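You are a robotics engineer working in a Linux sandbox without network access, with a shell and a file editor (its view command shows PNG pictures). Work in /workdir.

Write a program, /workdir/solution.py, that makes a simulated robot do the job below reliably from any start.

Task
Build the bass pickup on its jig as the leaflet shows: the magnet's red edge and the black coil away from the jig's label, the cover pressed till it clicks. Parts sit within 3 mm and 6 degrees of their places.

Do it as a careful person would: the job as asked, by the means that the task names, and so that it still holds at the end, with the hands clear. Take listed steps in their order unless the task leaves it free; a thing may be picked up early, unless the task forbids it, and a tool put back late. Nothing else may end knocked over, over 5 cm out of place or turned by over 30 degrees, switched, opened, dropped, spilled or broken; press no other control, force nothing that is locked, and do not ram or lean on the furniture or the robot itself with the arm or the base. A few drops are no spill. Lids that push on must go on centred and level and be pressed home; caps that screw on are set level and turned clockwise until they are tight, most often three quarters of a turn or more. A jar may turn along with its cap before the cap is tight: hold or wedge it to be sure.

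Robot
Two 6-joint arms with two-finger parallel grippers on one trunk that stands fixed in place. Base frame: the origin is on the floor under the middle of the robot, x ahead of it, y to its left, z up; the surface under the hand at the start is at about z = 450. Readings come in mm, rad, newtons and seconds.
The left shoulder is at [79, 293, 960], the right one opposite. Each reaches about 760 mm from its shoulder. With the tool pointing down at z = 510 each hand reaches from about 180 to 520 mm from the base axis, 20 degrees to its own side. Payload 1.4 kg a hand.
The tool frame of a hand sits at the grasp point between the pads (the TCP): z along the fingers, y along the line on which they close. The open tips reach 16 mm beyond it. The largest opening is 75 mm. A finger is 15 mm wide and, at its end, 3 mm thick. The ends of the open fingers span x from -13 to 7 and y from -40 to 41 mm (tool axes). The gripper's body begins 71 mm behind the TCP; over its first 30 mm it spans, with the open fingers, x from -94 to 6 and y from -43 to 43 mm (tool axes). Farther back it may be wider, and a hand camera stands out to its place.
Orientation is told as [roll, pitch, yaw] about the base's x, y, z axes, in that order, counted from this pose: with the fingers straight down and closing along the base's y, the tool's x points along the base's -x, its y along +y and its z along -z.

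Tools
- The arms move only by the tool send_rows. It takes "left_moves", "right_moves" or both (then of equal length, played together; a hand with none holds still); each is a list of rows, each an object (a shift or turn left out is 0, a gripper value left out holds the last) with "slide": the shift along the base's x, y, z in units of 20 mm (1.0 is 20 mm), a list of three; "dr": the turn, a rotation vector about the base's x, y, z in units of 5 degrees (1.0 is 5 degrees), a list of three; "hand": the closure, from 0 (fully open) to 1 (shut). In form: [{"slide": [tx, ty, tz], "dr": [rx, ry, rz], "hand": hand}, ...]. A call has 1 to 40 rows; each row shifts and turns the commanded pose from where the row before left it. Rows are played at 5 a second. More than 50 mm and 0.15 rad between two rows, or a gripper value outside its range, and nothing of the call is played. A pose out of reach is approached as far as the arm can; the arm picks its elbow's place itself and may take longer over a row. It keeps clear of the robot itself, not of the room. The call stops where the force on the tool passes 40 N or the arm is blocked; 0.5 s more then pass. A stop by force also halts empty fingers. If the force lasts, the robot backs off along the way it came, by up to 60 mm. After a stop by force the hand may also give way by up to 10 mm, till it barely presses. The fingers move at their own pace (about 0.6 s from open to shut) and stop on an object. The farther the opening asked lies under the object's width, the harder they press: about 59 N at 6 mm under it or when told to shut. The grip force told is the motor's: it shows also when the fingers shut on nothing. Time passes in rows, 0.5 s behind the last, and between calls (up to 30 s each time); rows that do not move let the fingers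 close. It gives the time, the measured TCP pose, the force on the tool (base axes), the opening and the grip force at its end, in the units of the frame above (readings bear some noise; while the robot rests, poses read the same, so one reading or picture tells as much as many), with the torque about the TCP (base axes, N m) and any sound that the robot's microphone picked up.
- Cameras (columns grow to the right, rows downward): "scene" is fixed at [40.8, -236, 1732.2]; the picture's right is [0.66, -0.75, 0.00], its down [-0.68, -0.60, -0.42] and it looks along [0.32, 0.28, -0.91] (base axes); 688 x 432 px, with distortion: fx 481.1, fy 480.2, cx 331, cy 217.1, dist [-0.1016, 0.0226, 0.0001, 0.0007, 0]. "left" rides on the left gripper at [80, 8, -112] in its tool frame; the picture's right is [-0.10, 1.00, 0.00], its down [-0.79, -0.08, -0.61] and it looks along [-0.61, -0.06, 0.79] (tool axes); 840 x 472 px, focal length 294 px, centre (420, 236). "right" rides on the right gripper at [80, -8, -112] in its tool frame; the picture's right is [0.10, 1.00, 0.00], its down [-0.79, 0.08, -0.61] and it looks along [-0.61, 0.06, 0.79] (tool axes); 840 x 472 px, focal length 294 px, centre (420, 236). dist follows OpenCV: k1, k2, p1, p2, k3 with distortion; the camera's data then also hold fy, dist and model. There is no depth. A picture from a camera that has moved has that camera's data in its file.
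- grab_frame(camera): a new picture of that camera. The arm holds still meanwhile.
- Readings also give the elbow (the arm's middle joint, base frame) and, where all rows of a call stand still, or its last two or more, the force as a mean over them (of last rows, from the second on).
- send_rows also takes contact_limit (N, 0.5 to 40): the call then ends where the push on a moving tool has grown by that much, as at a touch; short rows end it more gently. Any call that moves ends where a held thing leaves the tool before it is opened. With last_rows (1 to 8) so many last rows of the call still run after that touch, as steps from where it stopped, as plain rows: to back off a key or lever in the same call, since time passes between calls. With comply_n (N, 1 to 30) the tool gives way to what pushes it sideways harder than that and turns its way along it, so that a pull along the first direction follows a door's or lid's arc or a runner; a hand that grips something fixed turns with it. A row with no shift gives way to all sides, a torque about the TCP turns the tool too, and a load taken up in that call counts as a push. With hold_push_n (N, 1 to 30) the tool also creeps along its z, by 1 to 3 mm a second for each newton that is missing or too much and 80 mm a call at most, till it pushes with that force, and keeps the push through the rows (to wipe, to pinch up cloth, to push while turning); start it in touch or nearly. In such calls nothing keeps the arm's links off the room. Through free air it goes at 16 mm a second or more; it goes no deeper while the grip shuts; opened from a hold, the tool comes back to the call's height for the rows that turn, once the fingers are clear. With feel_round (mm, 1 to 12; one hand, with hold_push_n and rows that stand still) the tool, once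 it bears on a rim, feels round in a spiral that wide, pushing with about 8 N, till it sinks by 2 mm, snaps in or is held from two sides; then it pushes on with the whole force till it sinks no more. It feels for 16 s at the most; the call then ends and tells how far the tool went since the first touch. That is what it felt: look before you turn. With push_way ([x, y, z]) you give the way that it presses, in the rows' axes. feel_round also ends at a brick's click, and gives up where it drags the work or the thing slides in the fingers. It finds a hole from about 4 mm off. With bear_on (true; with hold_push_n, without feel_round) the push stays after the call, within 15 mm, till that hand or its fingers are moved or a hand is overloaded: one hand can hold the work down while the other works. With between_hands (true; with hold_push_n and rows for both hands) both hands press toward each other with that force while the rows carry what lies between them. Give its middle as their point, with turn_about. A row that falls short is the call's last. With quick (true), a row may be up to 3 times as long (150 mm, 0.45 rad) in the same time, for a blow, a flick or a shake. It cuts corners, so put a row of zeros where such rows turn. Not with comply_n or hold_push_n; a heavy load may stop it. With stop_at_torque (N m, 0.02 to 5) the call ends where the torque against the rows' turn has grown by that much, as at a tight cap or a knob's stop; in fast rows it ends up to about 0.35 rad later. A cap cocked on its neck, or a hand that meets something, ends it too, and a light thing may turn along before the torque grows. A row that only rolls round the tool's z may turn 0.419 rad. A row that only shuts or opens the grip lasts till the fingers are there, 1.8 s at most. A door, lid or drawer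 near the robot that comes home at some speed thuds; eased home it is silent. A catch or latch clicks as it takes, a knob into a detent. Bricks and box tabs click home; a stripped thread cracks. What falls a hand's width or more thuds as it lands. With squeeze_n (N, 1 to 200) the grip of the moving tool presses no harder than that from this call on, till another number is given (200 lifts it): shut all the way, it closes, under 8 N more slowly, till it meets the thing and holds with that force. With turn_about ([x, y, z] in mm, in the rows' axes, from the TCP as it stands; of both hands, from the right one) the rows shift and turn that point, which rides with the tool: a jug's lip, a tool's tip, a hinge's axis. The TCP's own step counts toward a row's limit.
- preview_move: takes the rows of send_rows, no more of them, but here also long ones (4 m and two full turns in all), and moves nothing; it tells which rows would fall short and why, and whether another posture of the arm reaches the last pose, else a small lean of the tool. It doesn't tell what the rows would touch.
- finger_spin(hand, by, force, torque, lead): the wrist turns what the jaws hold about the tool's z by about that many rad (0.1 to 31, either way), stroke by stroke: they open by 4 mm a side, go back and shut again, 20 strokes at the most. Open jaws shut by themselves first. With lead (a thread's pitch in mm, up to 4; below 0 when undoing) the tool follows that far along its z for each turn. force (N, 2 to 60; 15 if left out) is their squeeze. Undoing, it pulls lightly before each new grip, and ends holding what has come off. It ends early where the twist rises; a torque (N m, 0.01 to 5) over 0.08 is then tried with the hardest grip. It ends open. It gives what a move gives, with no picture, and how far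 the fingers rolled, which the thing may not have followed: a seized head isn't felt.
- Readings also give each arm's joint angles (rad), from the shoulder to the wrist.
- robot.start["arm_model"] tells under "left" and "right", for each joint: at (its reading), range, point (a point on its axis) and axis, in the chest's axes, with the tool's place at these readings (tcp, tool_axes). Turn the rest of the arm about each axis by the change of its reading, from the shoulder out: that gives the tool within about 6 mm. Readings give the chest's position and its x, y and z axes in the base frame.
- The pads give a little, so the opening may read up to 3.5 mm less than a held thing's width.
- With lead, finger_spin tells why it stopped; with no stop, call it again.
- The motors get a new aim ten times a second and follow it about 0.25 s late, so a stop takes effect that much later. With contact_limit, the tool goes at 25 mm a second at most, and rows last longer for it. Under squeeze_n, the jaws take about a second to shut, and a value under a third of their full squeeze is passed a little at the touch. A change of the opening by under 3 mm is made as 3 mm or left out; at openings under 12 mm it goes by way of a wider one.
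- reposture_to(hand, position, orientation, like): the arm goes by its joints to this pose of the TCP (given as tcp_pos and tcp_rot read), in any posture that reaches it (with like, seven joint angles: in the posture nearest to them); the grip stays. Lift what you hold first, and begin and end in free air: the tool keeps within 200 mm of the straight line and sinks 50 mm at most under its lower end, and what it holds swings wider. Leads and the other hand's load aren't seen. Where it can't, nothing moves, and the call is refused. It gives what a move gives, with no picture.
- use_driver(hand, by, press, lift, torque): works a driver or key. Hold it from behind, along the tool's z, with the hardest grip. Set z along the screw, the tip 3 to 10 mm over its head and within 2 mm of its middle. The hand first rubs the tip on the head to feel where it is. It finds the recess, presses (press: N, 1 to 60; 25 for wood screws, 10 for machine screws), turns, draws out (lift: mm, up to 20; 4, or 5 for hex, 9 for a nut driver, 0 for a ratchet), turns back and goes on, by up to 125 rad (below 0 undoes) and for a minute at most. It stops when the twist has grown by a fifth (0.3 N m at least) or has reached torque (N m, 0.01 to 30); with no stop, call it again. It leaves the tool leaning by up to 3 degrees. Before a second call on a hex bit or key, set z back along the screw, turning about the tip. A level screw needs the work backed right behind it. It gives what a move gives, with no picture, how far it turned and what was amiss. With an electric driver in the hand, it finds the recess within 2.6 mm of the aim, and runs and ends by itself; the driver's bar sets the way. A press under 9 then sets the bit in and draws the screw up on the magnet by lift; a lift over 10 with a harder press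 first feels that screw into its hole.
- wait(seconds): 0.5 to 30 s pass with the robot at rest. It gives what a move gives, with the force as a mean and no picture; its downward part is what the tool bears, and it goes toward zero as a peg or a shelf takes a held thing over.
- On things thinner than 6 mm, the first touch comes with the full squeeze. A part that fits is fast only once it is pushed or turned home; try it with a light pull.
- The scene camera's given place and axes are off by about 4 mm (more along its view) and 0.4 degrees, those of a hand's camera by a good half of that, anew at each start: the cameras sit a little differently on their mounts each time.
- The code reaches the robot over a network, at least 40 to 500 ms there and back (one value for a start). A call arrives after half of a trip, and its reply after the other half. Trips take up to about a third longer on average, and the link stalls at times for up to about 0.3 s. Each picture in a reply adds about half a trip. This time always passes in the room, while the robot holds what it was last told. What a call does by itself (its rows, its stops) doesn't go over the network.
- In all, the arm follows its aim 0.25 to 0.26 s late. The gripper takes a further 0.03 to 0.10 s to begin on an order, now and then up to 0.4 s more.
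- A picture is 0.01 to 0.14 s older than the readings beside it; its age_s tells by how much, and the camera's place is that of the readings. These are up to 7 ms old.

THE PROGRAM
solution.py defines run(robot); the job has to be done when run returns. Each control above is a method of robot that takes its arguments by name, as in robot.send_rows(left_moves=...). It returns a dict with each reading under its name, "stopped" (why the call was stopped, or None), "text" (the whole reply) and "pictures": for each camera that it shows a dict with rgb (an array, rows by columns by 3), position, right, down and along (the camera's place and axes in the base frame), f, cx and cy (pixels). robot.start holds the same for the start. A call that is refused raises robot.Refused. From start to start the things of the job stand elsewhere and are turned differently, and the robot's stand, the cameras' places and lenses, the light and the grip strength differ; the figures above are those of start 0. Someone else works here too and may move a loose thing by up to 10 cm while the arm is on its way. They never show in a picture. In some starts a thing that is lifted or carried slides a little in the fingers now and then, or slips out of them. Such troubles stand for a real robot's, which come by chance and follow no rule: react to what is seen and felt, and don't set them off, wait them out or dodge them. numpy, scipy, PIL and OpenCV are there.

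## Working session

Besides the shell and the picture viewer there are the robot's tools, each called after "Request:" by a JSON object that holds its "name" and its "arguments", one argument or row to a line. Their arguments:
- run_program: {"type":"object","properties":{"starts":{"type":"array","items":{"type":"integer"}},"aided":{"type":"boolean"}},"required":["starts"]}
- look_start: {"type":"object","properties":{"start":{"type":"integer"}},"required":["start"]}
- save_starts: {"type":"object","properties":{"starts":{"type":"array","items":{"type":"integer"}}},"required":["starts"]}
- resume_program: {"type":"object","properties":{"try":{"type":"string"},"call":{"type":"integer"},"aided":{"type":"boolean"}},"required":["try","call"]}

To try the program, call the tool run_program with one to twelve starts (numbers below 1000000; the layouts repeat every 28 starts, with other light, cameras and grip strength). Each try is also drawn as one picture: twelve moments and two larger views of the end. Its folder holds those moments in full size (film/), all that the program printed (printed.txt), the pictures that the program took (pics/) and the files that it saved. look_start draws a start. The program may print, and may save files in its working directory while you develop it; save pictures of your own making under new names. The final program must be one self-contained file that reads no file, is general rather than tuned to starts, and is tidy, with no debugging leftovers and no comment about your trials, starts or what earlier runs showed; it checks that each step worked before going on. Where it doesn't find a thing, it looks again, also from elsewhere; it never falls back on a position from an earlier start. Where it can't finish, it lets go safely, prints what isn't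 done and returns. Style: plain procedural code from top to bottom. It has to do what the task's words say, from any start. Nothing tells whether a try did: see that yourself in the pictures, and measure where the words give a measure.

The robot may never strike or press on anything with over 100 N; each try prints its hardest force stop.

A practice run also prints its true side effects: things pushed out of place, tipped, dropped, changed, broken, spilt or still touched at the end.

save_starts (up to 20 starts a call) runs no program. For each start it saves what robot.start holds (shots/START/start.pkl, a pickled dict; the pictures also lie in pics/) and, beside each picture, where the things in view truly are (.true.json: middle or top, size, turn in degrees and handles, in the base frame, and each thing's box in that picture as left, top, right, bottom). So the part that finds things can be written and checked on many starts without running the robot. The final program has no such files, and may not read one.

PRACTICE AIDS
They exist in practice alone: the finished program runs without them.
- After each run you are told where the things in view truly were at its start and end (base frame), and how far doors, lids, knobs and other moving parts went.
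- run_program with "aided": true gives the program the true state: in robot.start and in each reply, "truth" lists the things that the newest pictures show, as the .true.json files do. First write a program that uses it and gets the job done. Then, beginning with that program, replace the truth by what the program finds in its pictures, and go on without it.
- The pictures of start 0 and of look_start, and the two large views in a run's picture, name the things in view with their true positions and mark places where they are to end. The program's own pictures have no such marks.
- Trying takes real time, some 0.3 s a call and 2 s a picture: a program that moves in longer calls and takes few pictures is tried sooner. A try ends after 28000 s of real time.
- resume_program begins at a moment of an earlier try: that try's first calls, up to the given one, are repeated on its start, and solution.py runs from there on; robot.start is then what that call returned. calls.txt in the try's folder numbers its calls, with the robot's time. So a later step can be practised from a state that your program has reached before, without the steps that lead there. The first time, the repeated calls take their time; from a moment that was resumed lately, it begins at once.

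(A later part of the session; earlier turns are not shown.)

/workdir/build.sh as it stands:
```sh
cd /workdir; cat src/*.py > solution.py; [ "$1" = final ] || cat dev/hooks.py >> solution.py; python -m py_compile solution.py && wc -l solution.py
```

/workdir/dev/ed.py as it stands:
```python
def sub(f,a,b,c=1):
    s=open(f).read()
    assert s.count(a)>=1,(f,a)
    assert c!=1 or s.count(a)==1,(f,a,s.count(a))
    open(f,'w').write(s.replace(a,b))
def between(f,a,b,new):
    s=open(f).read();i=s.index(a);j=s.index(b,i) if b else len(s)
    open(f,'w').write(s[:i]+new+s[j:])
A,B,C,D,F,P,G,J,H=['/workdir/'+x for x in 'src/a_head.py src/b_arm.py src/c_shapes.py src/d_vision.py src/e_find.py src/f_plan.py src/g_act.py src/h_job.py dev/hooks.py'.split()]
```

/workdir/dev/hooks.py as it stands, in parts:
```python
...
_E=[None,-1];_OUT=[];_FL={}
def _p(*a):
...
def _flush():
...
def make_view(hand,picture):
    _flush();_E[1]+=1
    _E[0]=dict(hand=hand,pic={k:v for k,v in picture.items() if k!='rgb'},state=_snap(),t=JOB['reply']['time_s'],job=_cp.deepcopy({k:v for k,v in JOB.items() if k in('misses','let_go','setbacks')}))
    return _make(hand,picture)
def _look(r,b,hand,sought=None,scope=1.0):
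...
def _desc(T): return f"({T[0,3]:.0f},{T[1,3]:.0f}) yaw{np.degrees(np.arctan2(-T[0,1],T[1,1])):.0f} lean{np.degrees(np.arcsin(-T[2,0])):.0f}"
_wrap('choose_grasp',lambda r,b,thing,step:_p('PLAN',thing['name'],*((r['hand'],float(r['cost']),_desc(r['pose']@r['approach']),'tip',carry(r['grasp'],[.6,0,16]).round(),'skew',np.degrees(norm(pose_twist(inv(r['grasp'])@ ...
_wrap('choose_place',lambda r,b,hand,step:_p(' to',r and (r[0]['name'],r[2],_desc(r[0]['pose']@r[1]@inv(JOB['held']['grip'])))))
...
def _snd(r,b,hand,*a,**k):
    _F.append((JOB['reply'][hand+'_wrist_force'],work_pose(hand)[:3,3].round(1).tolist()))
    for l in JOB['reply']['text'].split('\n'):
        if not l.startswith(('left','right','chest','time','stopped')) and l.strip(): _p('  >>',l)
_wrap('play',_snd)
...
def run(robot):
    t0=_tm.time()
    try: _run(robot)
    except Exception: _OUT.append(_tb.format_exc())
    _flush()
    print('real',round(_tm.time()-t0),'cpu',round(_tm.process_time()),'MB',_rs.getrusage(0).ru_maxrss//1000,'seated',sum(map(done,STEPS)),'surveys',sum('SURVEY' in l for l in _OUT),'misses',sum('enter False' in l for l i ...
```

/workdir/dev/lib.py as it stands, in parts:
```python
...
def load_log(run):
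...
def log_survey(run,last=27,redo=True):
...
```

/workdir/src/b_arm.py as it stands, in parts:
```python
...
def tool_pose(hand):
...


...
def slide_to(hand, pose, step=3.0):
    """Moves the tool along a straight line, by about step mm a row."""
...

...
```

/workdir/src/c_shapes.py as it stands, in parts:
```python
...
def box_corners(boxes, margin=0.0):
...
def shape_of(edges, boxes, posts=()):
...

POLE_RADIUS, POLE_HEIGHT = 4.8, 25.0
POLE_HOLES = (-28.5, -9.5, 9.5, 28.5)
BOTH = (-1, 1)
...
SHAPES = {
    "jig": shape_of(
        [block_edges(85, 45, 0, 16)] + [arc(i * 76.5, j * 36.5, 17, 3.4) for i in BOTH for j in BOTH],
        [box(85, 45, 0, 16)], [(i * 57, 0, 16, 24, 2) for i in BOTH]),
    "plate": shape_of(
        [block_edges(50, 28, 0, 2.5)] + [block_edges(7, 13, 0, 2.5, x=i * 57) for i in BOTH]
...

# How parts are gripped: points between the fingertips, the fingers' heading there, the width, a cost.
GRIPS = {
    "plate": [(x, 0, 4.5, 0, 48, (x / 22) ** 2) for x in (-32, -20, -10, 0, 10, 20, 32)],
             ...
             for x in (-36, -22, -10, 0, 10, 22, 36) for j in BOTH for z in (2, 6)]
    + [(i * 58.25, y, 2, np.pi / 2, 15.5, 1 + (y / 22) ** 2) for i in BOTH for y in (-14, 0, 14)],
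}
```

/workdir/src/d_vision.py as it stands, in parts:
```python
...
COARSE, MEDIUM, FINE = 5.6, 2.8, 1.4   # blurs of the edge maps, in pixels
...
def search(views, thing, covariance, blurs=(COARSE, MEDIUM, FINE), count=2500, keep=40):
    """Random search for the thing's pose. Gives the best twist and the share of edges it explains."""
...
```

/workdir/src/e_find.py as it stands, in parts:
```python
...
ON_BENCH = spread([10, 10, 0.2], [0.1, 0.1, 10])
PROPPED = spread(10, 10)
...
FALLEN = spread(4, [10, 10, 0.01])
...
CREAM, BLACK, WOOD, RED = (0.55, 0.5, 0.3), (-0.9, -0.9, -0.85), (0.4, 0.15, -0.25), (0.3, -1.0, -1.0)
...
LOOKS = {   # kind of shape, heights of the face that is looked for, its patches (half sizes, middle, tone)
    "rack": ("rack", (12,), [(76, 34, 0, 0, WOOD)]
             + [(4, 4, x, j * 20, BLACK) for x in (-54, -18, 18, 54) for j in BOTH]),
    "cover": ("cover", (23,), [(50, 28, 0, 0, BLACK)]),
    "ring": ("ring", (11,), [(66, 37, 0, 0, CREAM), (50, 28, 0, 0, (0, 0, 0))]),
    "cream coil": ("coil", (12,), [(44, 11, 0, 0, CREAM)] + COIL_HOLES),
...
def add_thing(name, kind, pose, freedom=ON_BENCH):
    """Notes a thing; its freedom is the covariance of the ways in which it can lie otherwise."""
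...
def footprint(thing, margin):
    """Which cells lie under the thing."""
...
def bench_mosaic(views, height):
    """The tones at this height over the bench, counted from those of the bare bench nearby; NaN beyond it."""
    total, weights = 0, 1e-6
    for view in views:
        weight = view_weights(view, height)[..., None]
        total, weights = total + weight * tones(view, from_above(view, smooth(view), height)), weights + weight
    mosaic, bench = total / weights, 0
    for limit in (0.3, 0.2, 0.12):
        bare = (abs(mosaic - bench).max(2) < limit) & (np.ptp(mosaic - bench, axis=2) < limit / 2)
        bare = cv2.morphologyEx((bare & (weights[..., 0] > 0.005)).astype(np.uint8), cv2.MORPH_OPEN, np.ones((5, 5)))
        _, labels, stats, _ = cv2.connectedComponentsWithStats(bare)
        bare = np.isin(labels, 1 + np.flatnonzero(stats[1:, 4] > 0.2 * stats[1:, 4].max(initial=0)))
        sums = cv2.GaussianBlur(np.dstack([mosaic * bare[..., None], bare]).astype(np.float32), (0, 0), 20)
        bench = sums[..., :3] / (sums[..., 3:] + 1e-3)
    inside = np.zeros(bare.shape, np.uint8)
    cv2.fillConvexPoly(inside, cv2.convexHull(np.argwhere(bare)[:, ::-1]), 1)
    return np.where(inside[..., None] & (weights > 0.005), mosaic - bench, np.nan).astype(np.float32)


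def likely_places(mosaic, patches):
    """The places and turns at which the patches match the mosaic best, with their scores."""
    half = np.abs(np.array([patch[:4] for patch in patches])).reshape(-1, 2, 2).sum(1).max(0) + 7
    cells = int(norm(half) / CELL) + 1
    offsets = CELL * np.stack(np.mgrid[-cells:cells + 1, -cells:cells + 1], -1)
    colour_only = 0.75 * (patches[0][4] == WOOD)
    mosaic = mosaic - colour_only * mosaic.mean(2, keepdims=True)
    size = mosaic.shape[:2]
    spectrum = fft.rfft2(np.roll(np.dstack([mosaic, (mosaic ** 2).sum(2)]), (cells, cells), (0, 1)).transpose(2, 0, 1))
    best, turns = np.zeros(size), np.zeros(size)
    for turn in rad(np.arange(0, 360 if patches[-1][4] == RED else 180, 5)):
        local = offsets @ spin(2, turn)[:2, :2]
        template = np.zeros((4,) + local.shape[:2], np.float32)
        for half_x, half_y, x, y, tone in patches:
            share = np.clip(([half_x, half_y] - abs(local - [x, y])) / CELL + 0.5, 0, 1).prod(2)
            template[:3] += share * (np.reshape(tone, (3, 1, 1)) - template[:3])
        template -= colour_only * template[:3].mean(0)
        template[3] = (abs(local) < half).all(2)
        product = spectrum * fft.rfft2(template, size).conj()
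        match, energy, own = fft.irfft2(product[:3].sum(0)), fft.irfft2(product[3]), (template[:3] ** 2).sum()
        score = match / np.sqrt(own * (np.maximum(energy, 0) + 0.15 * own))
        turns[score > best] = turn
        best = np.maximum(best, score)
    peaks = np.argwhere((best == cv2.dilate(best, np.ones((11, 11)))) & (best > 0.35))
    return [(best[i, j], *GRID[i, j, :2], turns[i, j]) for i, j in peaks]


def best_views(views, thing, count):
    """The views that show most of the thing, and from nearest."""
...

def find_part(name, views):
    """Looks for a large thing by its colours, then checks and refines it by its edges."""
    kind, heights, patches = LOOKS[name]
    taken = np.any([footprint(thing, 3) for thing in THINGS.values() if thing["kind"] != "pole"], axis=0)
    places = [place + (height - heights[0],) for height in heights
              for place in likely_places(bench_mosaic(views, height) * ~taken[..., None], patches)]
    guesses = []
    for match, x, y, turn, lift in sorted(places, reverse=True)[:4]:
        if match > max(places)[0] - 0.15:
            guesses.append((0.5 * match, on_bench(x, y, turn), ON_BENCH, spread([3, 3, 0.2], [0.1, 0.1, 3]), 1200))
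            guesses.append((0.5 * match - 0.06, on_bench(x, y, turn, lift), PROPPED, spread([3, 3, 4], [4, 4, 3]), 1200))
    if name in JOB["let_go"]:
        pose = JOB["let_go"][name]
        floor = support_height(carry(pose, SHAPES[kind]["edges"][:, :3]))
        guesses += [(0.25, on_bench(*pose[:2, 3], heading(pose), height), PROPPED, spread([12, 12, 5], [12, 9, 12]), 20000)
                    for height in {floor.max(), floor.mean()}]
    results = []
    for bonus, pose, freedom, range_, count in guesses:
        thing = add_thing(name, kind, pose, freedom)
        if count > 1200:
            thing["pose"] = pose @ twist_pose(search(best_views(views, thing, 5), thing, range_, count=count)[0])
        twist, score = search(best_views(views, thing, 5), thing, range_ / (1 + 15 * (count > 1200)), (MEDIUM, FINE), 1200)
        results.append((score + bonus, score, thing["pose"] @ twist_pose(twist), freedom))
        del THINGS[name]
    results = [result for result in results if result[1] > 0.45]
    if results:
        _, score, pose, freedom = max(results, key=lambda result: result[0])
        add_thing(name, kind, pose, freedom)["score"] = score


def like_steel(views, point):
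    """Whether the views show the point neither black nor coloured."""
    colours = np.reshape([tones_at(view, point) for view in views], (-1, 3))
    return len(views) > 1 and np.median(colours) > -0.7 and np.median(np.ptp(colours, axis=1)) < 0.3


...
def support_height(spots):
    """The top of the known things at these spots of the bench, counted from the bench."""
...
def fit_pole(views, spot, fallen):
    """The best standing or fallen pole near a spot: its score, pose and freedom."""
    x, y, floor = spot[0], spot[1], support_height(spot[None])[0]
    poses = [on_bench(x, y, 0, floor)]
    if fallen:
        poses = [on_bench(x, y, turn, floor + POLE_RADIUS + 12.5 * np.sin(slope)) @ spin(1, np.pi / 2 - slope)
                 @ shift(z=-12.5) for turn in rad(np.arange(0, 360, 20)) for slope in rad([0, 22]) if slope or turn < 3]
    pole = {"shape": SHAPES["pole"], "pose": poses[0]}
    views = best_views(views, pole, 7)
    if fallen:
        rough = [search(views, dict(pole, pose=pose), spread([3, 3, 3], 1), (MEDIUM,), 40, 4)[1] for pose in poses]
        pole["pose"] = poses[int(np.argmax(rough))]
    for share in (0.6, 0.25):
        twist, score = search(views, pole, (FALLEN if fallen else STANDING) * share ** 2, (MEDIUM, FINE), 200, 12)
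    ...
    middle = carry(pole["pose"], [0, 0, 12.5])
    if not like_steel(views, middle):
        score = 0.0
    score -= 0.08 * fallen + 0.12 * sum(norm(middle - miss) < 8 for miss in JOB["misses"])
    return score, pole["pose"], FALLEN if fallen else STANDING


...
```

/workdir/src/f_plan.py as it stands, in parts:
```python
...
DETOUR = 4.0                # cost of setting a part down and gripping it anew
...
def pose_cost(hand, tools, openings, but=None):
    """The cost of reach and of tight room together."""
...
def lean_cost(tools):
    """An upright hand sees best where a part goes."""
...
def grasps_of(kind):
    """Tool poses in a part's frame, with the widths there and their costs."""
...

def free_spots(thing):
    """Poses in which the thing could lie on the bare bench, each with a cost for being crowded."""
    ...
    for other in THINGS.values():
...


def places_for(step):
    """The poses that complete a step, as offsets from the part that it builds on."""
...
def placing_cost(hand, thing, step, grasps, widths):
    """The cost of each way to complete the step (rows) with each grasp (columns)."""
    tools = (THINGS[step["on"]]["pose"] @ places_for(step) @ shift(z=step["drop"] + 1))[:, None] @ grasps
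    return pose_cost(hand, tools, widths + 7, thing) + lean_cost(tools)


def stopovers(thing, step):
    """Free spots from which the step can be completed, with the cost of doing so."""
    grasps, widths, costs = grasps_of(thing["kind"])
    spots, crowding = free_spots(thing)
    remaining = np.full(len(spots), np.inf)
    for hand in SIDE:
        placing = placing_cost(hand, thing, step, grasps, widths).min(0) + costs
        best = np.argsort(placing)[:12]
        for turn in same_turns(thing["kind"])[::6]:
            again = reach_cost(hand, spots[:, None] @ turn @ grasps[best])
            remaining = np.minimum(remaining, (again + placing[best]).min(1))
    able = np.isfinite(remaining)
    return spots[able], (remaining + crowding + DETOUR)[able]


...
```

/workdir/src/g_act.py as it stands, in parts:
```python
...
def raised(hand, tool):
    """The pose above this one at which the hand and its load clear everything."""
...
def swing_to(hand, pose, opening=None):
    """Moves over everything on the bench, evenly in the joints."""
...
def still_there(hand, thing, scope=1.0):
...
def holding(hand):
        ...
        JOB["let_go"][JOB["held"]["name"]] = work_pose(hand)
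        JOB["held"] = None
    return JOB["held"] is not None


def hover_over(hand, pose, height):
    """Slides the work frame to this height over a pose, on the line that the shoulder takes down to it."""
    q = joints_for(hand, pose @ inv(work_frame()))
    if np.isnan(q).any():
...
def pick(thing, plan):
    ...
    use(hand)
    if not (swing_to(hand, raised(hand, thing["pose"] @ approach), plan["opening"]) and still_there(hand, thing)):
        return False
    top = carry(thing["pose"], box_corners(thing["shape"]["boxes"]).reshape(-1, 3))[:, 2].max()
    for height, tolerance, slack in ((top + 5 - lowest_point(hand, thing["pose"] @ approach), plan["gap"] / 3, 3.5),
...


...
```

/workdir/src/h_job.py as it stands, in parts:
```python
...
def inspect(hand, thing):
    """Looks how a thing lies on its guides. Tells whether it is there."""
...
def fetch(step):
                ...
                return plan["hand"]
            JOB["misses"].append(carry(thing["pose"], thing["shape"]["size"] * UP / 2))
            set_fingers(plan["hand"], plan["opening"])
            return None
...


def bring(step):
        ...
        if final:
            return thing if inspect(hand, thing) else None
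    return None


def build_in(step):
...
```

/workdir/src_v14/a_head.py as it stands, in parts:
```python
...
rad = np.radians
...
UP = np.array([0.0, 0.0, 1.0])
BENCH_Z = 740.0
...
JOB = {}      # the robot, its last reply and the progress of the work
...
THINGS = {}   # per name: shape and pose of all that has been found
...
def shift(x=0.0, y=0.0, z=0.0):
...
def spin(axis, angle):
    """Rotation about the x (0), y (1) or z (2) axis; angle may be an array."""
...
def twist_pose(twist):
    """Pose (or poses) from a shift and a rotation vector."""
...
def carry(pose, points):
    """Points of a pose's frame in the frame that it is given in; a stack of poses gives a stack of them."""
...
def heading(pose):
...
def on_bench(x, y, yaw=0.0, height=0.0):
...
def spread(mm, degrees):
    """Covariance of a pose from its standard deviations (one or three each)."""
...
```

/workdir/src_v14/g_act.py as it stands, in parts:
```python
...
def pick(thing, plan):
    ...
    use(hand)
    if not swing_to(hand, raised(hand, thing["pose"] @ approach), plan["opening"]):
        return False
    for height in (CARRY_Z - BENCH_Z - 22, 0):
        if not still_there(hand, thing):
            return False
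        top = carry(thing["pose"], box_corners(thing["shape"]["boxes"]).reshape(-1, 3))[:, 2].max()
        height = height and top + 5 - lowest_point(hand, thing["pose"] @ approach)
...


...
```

View /workdir/tmp/a.png

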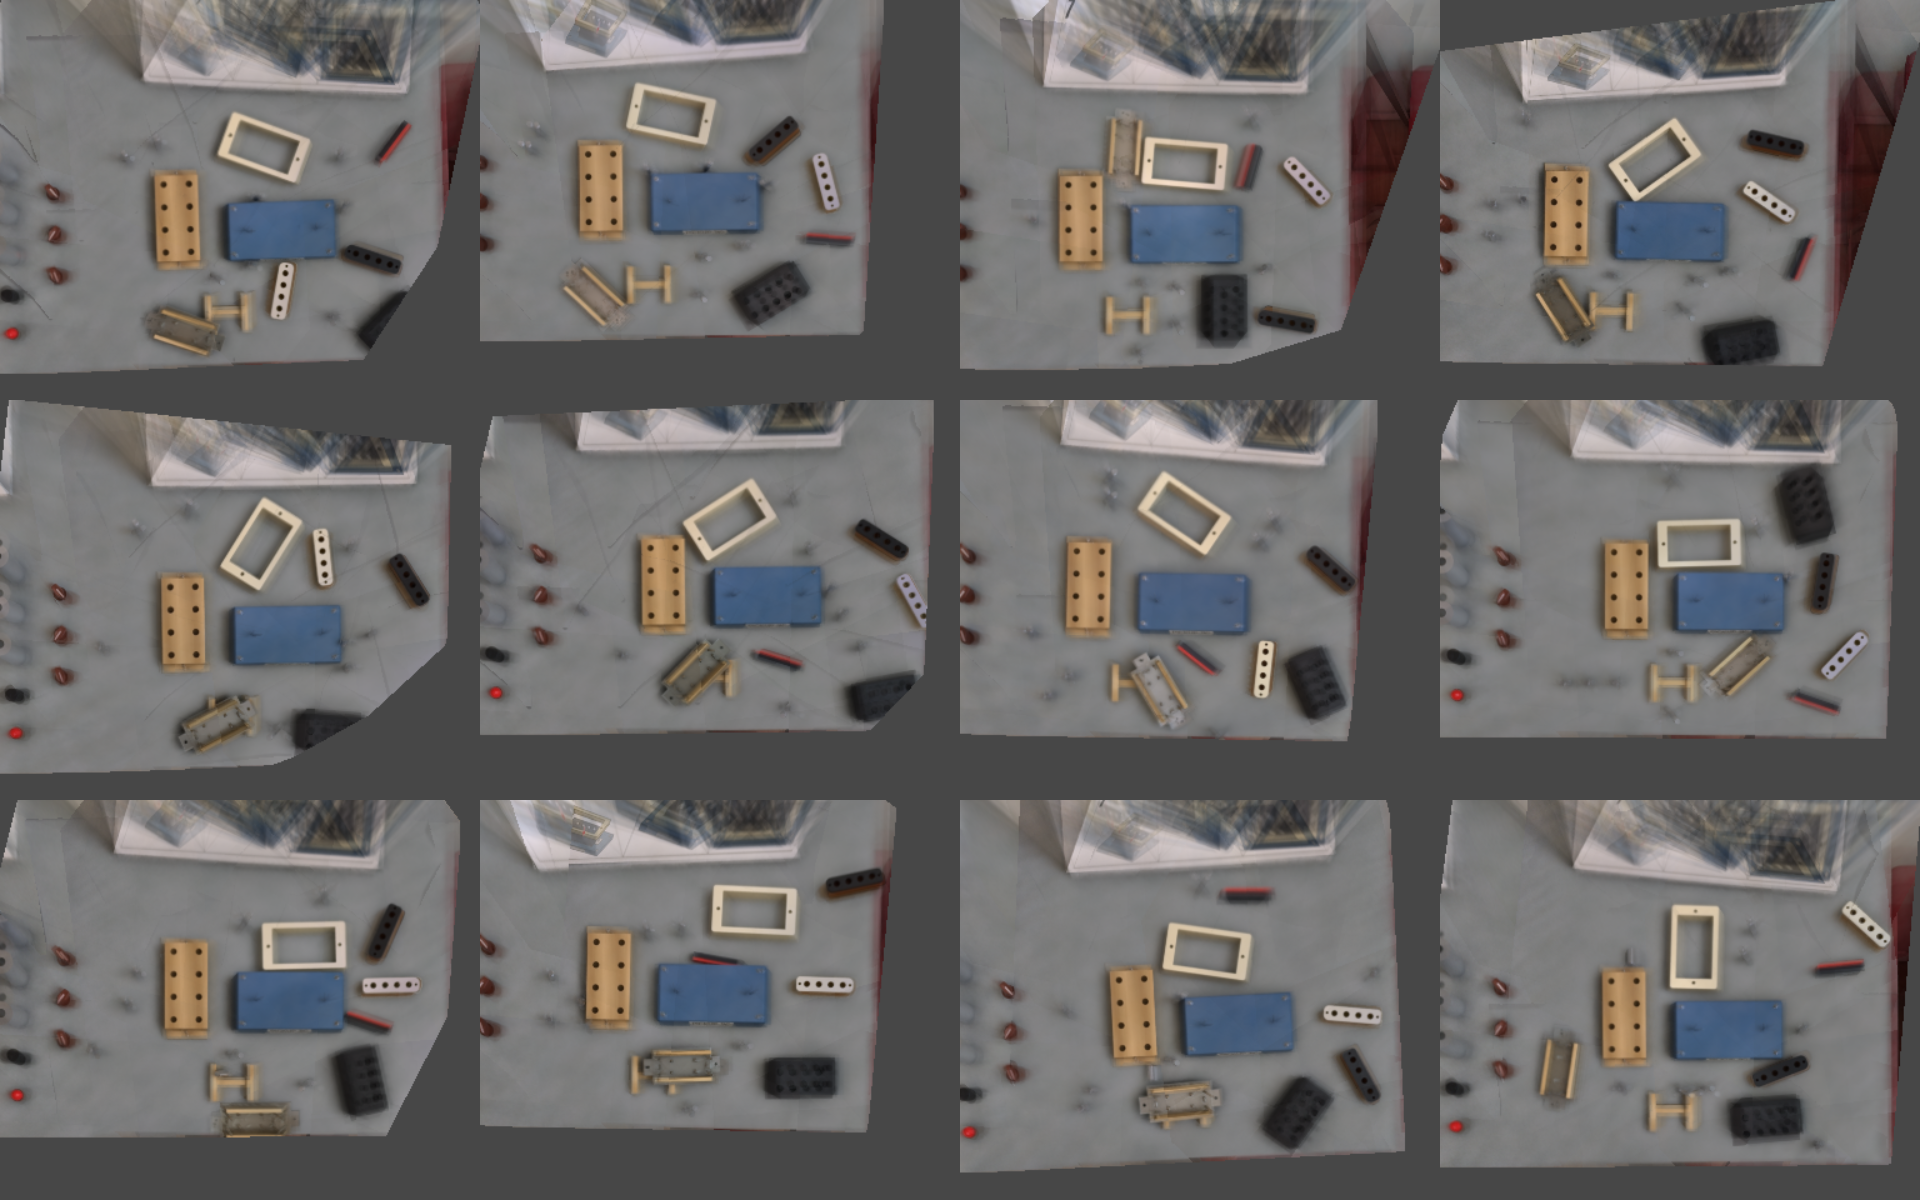

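```bash
cd /workdir && python - <<'E'
exec(open('dev/ed.py').read())
between(F,'    inside = np.zeros(bare.shape','def likely_places','''    inside = np.zeros(bare.shape, bool)
    front, right = (np.argmax(counts > 0.25 * counts.max()) for counts in (bare.sum(1), bare.sum(0)))
    inside[max(front - 3, 0):, max(right - 3, 0):] = True
    return ((mosaic - bench) * (inside[..., None] & (weights > 0.005))).astype(np.float32)


''')
sub(F,'of the bare bench nearby; NaN beyond it.','of the bare bench nearby; 0 beyond it.')
sub(F,'''        _, labels, stats, _ = cv2.connectedComponentsWithStats(bare)
        bare = np.isin(labels, 1 + np.flatnonzero(stats[1:, 4] > 0.2 * stats[1:, 4].max(initial=0)))
''','')
# on edge
sub(C,'''POLE_RADIUS, POLE_HEIGHT =''','''def on_edge(shape):
    """The shape of a part that stands on one of its long sides."""
    _, half_y, top = shape["size"]
    pose = shift(0, top / 2, half_y) @ spin(0, np.pi / 2)
    corners = carry(pose, box_corners(shape["boxes"]))
    return shape_of([np.c_[carry(pose, shape["edges"][:, :3]), shape["edges"][:, 3:] @ pose[:3, :3].T]],
                    np.c_[corners.min(1), corners.max(1)])


POLE_RADIUS, POLE_HEIGHT =''')
sub(C,'''
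# How parts are gripped''','''SHAPES.update({kind + " on edge": on_edge(SHAPES[kind]) for kind in ("magnet", "coil", "cover")})

# How parts are gripped''')
sub(C,'''for y in (-14, 0, 14)],
''','''for y in (-14, 0, 14)],
    "magnet on edge": [(x, 0, 5, 0, 8, (x / 22) ** 2) for x in (-20, -10, 0, 10, 20)],
    "coil on edge": [(x, 0, 12, 0, 12, (x / 22) ** 2) for x in (-20, -10, 0, 10, 20)],
    "cover on edge": [(x, 0, 44, 0, 23, (x / 22) ** 2) for x in (-20, -10, 0, 10, 20)],
''')
between(F,'def find_part','def like_steel','''def fit_part(name, views, kind, heights, patches):
    """Looks for a large thing by its colours and where it was let go, and checks each guess by its edges.

    Gives for each good fit its rank, the share of its edges that are seen, its kind, its pose and its freedom.
    """
    taken = np.any([footprint(thing, 3) for thing in THINGS.values() if thing["kind"] != "pole"], axis=0)
    places = [place + (height - heights[0],) for height in heights
              for place in likely_places(bench_mosaic(views, height) * ~taken[..., None], patches)]
    guesses = []
    for match, x, y, turn, lift in sorted(places, reverse=True)[:4]:
        if match > max(places)[0] - 0.15:
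            guesses.append((0.5 * match, on_bench(x, y, turn), ON_BENCH, spread([3, 3, 0.2], [0.1, 0.1, 3])))
            guesses.append((0.5 * match - 0.06, on_bench(x, y, turn, lift), PROPPED, spread([3, 3, 4], [4, 4, 3])))
    if name in JOB["let_go"]:
        pose = JOB["let_go"][name]
        floor = support_height(carry(pose, SHAPES[kind]["edges"][:, :3]))
        for height in {floor.max(), floor.mean()}:
            part = {"shape": SHAPES[kind], "pose": on_bench(*pose[:2, 3], heading(pose), height)}
            twist, _ = search(best_views(views, part, 5), part, spread([12, 12, 5], [12, 9, 12]), count=20000)
            guesses.append((0.25, part["pose"] @ twist_pose(twist), PROPPED, spread([3, 3, 1.5], 3)))
    fits = []
    for bonus, pose, freedom, scope in guesses:
        part = {"shape": SHAPES[kind], "pose": pose}
        twist, score = search(best_views(views, part, 5), part, scope, (MEDIUM, FINE), 1200)
        if score > 0.45:
            fits.append((score + bonus, score, kind, pose @ twist_pose(twist), freedom))
    return fits


def find_part(name, views):
    """Notes a large thing if it is found. One that has been handled may have come to stand on its edge."""
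    fits = fit_part(name, views, *LOOKS[name])
    kind = LOOKS[name][0] + " on edge"
    if name in JOB["let_go"] and kind in SHAPES:
        half_x, half_y, top = SHAPES[kind]["size"]
        fits += fit_part(name, views, kind, (top,), [(half_x, half_y, 0, 0, BLACK)])
    if fits:
        _, score, kind, pose, freedom = max(fits, key=lambda fit: fit[0])
        add_thing(name, kind, pose, freedom)["score"] = score


''')
sub(F,'''    if not like_steel(views, middle):
        score = 0.0
''','''    core = carry(pole["pose"], box_corners(pole["shape"]["boxes"], -3)[0])
    if not like_steel(views, middle) or (core[:, 2] - BENCH_Z < support_height(core) - 1.5).any():
        score = 0.0
''')
sub(P,'''    tools = (THINGS[step["on"]]["pose"] @ places_for(step) @ shift(z=step["drop"] + 1))[:, None] @ grasps
    return pose_cost(hand, tools, widths + 7, thing) + lean_cost(tools)
''','''    tools = (THINGS[step["on"]]["pose"] @ places_for(step) @ shift(z=step["drop"] + 1))[:, None] @ grasps
    return pose_cost(hand, tools, widths + 7, thing) + lean_cost(tools) + (np.inf if is_on_edge(thing) else 0)
''')
sub(P,'''def free_spots''','''def is_on_edge(thing):
    return thing["kind"].endswith("on edge")


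def free_spots''')
sub(P,'''    """Free spots from which the step can be completed, with the cost of doing so."""
    grasps, widths, costs = grasps_of(thing["kind"])
    spots, crowding = free_spots(thing)
''','''    """Free spots from which the step can be completed, with the cost of doing so.

    A thing that stands on its edge is set down there tipped so far that it falls flat.
    """
    grasps, widths, costs = grasps_of(thing["kind"])
    spots, crowding = free_spots(thing)
    if is_on_edge(thing):
        rims = [j * thing["shape"]["size"][1] for j in BOTH]
        tipped = np.array([shift(y=y) @ spin(0, -np.sign(y) * rad(50)) @ shift(y=-y) for y in rims])
        return (spots[:, None] @ tipped).reshape(-1, 4, 4), np.repeat(crowding, 2) + DETOUR
''')
sub(G,'''    JOB["held"] = None
    slide_to(hand, raised(hand, tool_pose(hand)), 5)


def place''','''    JOB["held"] = None
    if is_on_edge(held):
        slide_to(hand, tool_pose(hand) @ shift(z=-25))
    slide_to(hand, raised(hand, tool_pose(hand)), 5)


def place''')
sub(G,'''    if not (swing_to(hand, raised(hand, thing["pose"] @ approach), plan["opening"]) and still_there(hand, thing)):
        return False
''','''    if not swing_to(hand, raised(hand, thing["pose"] @ approach), plan["opening"]):
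        return False
    if not still_there(hand, thing):
        JOB["misses"].append(carry(thing["pose"], thing["shape"]["size"] * UP / 2))
        return False
''')
sub(J,'''            JOB["misses"].append(carry(thing["pose"], thing["shape"]["size"] * UP / 2))
''','')
sub(J,'''            return thing if inspect(hand, thing) else None
''','''            return thing if inspect(hand, thing) else None
        if is_on_edge(thing):
            return None
''')
E
cat > tmp/q1.py <<'E'
exec(open('/workdir/dev/lib.py').read())
def trace2(*a): pass
for run,last in (('022_start3',183),('022_start10',318),('022_start21',76),('022_start6',90),('022_start3',62)):
    t=time.time();L,_=load_log(run);JOB['misses']=[];L[last]['job']['misses']=[];V=log_survey(run,last);print(time.time()-t)
    for t in THINGS.values():
        if t['loose'] and (t['name'] in JOB['let_go'] or t['freedom'] is FALLEN): print('  ',t['name'],t['kind'],t['pose'][:3,3],t['pose'][:3,2])
E
python tmp/q1.py
```

```text
rest:0.76 cover:0.78 ring:0.76 black c:0.70 pole 1:0.54 pole 2:0.53 pole 3:0.51 pole 4:0.51 pole 5:0.45 pole 6:0.43 pole 7:0.35 pole 8:0.34
62.63642883300781
   black coil coil on edge [ 251.52 -105.23  739.86] [0. 0. 1.]
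rest:0.68 cover:0.77 ring:0.85 pole 1:0.28 pole 2:0.27
64.0552830696106
   pole 1 pole [347.09 251.31 739.87] [ 0. -0.  1.]
   pole 2 pole [315.9  283.27 740.05] [-0. -0.  1.]
rest:0.78 cover:0.75 ring:0.81 cream c:0.62 black c:0.68 magnet:0.83 pole 1:0.60 pole 2:0.55 pole 3:0.55 pole 4:0.51 pole 5:0.48 pole 6:0.44 pole 7:0.44 pole 8:0.47^
71.26930356025696
   magnet magnet [ 433.09 -163.93  739.5 ] [ 0. -0.  1.]
   pole 8 pole [349.74  58.89 745.1 ] [0.07 0.93 0.37]
cover:0.76 ring:0.86 black c:0.71 rest:0.81 cream c:0.75 pole 1:0.58 pole 2:0.56 pole 3:0.53 pole 4:0.52 pole 5:0.49 pole 6:0.48 pole 7:0.45 pole 8:0.45
40.861366510391235
   cream coil coil [530.99 -86.82 740.03] [ 0. -0.  1.]
rest:0.76 cover:0.74 ring:0.78 cream c:0.68 black c:0.75 magnet:0.83 plate:0.79^ pole 1:0.59 pole 2:0.53 pole 3:0.50 pole 4:0.48 pole 5:0.46 pole 6:0.44 pole 7:0.42 pole 8:0.32^
71.78282642364502
   plate plate [428.79  72.84 762.58] [ 0.08 -0.08  0.99]
   pole 8 pole [496.46  24.42 747.07] [ 0.98 -0.08  0.16]
```

```bash
cd /workdir && python - <<'E'
exec(open('dev/ed.py').read())
sub(H,'''    _flush();_E[1]+=1
''','''    _flush();_E[1]+=1
    if JOB['reply']['time_s']>2700 or JOB['setbacks']>3: raise SystemExit('capped')
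''')
sub(H,"except Exception:","except (Exception,SystemExit):")
sub(H,"if not l.startswith(('left','right','chest','time','stopped')) and","if not l.startswith(('left','right','chest','time','stop')) and")
sub(H,"_p('PLAN',thing['name'],","_p('PLAN',thing['name'],'EDGE'*is_on_edge(thing)+'FALLEN'*(thing['freedom'] is FALLEN),")
E
sh build.sh && python -c "import solution"
```

```text
1906 solution.py
```

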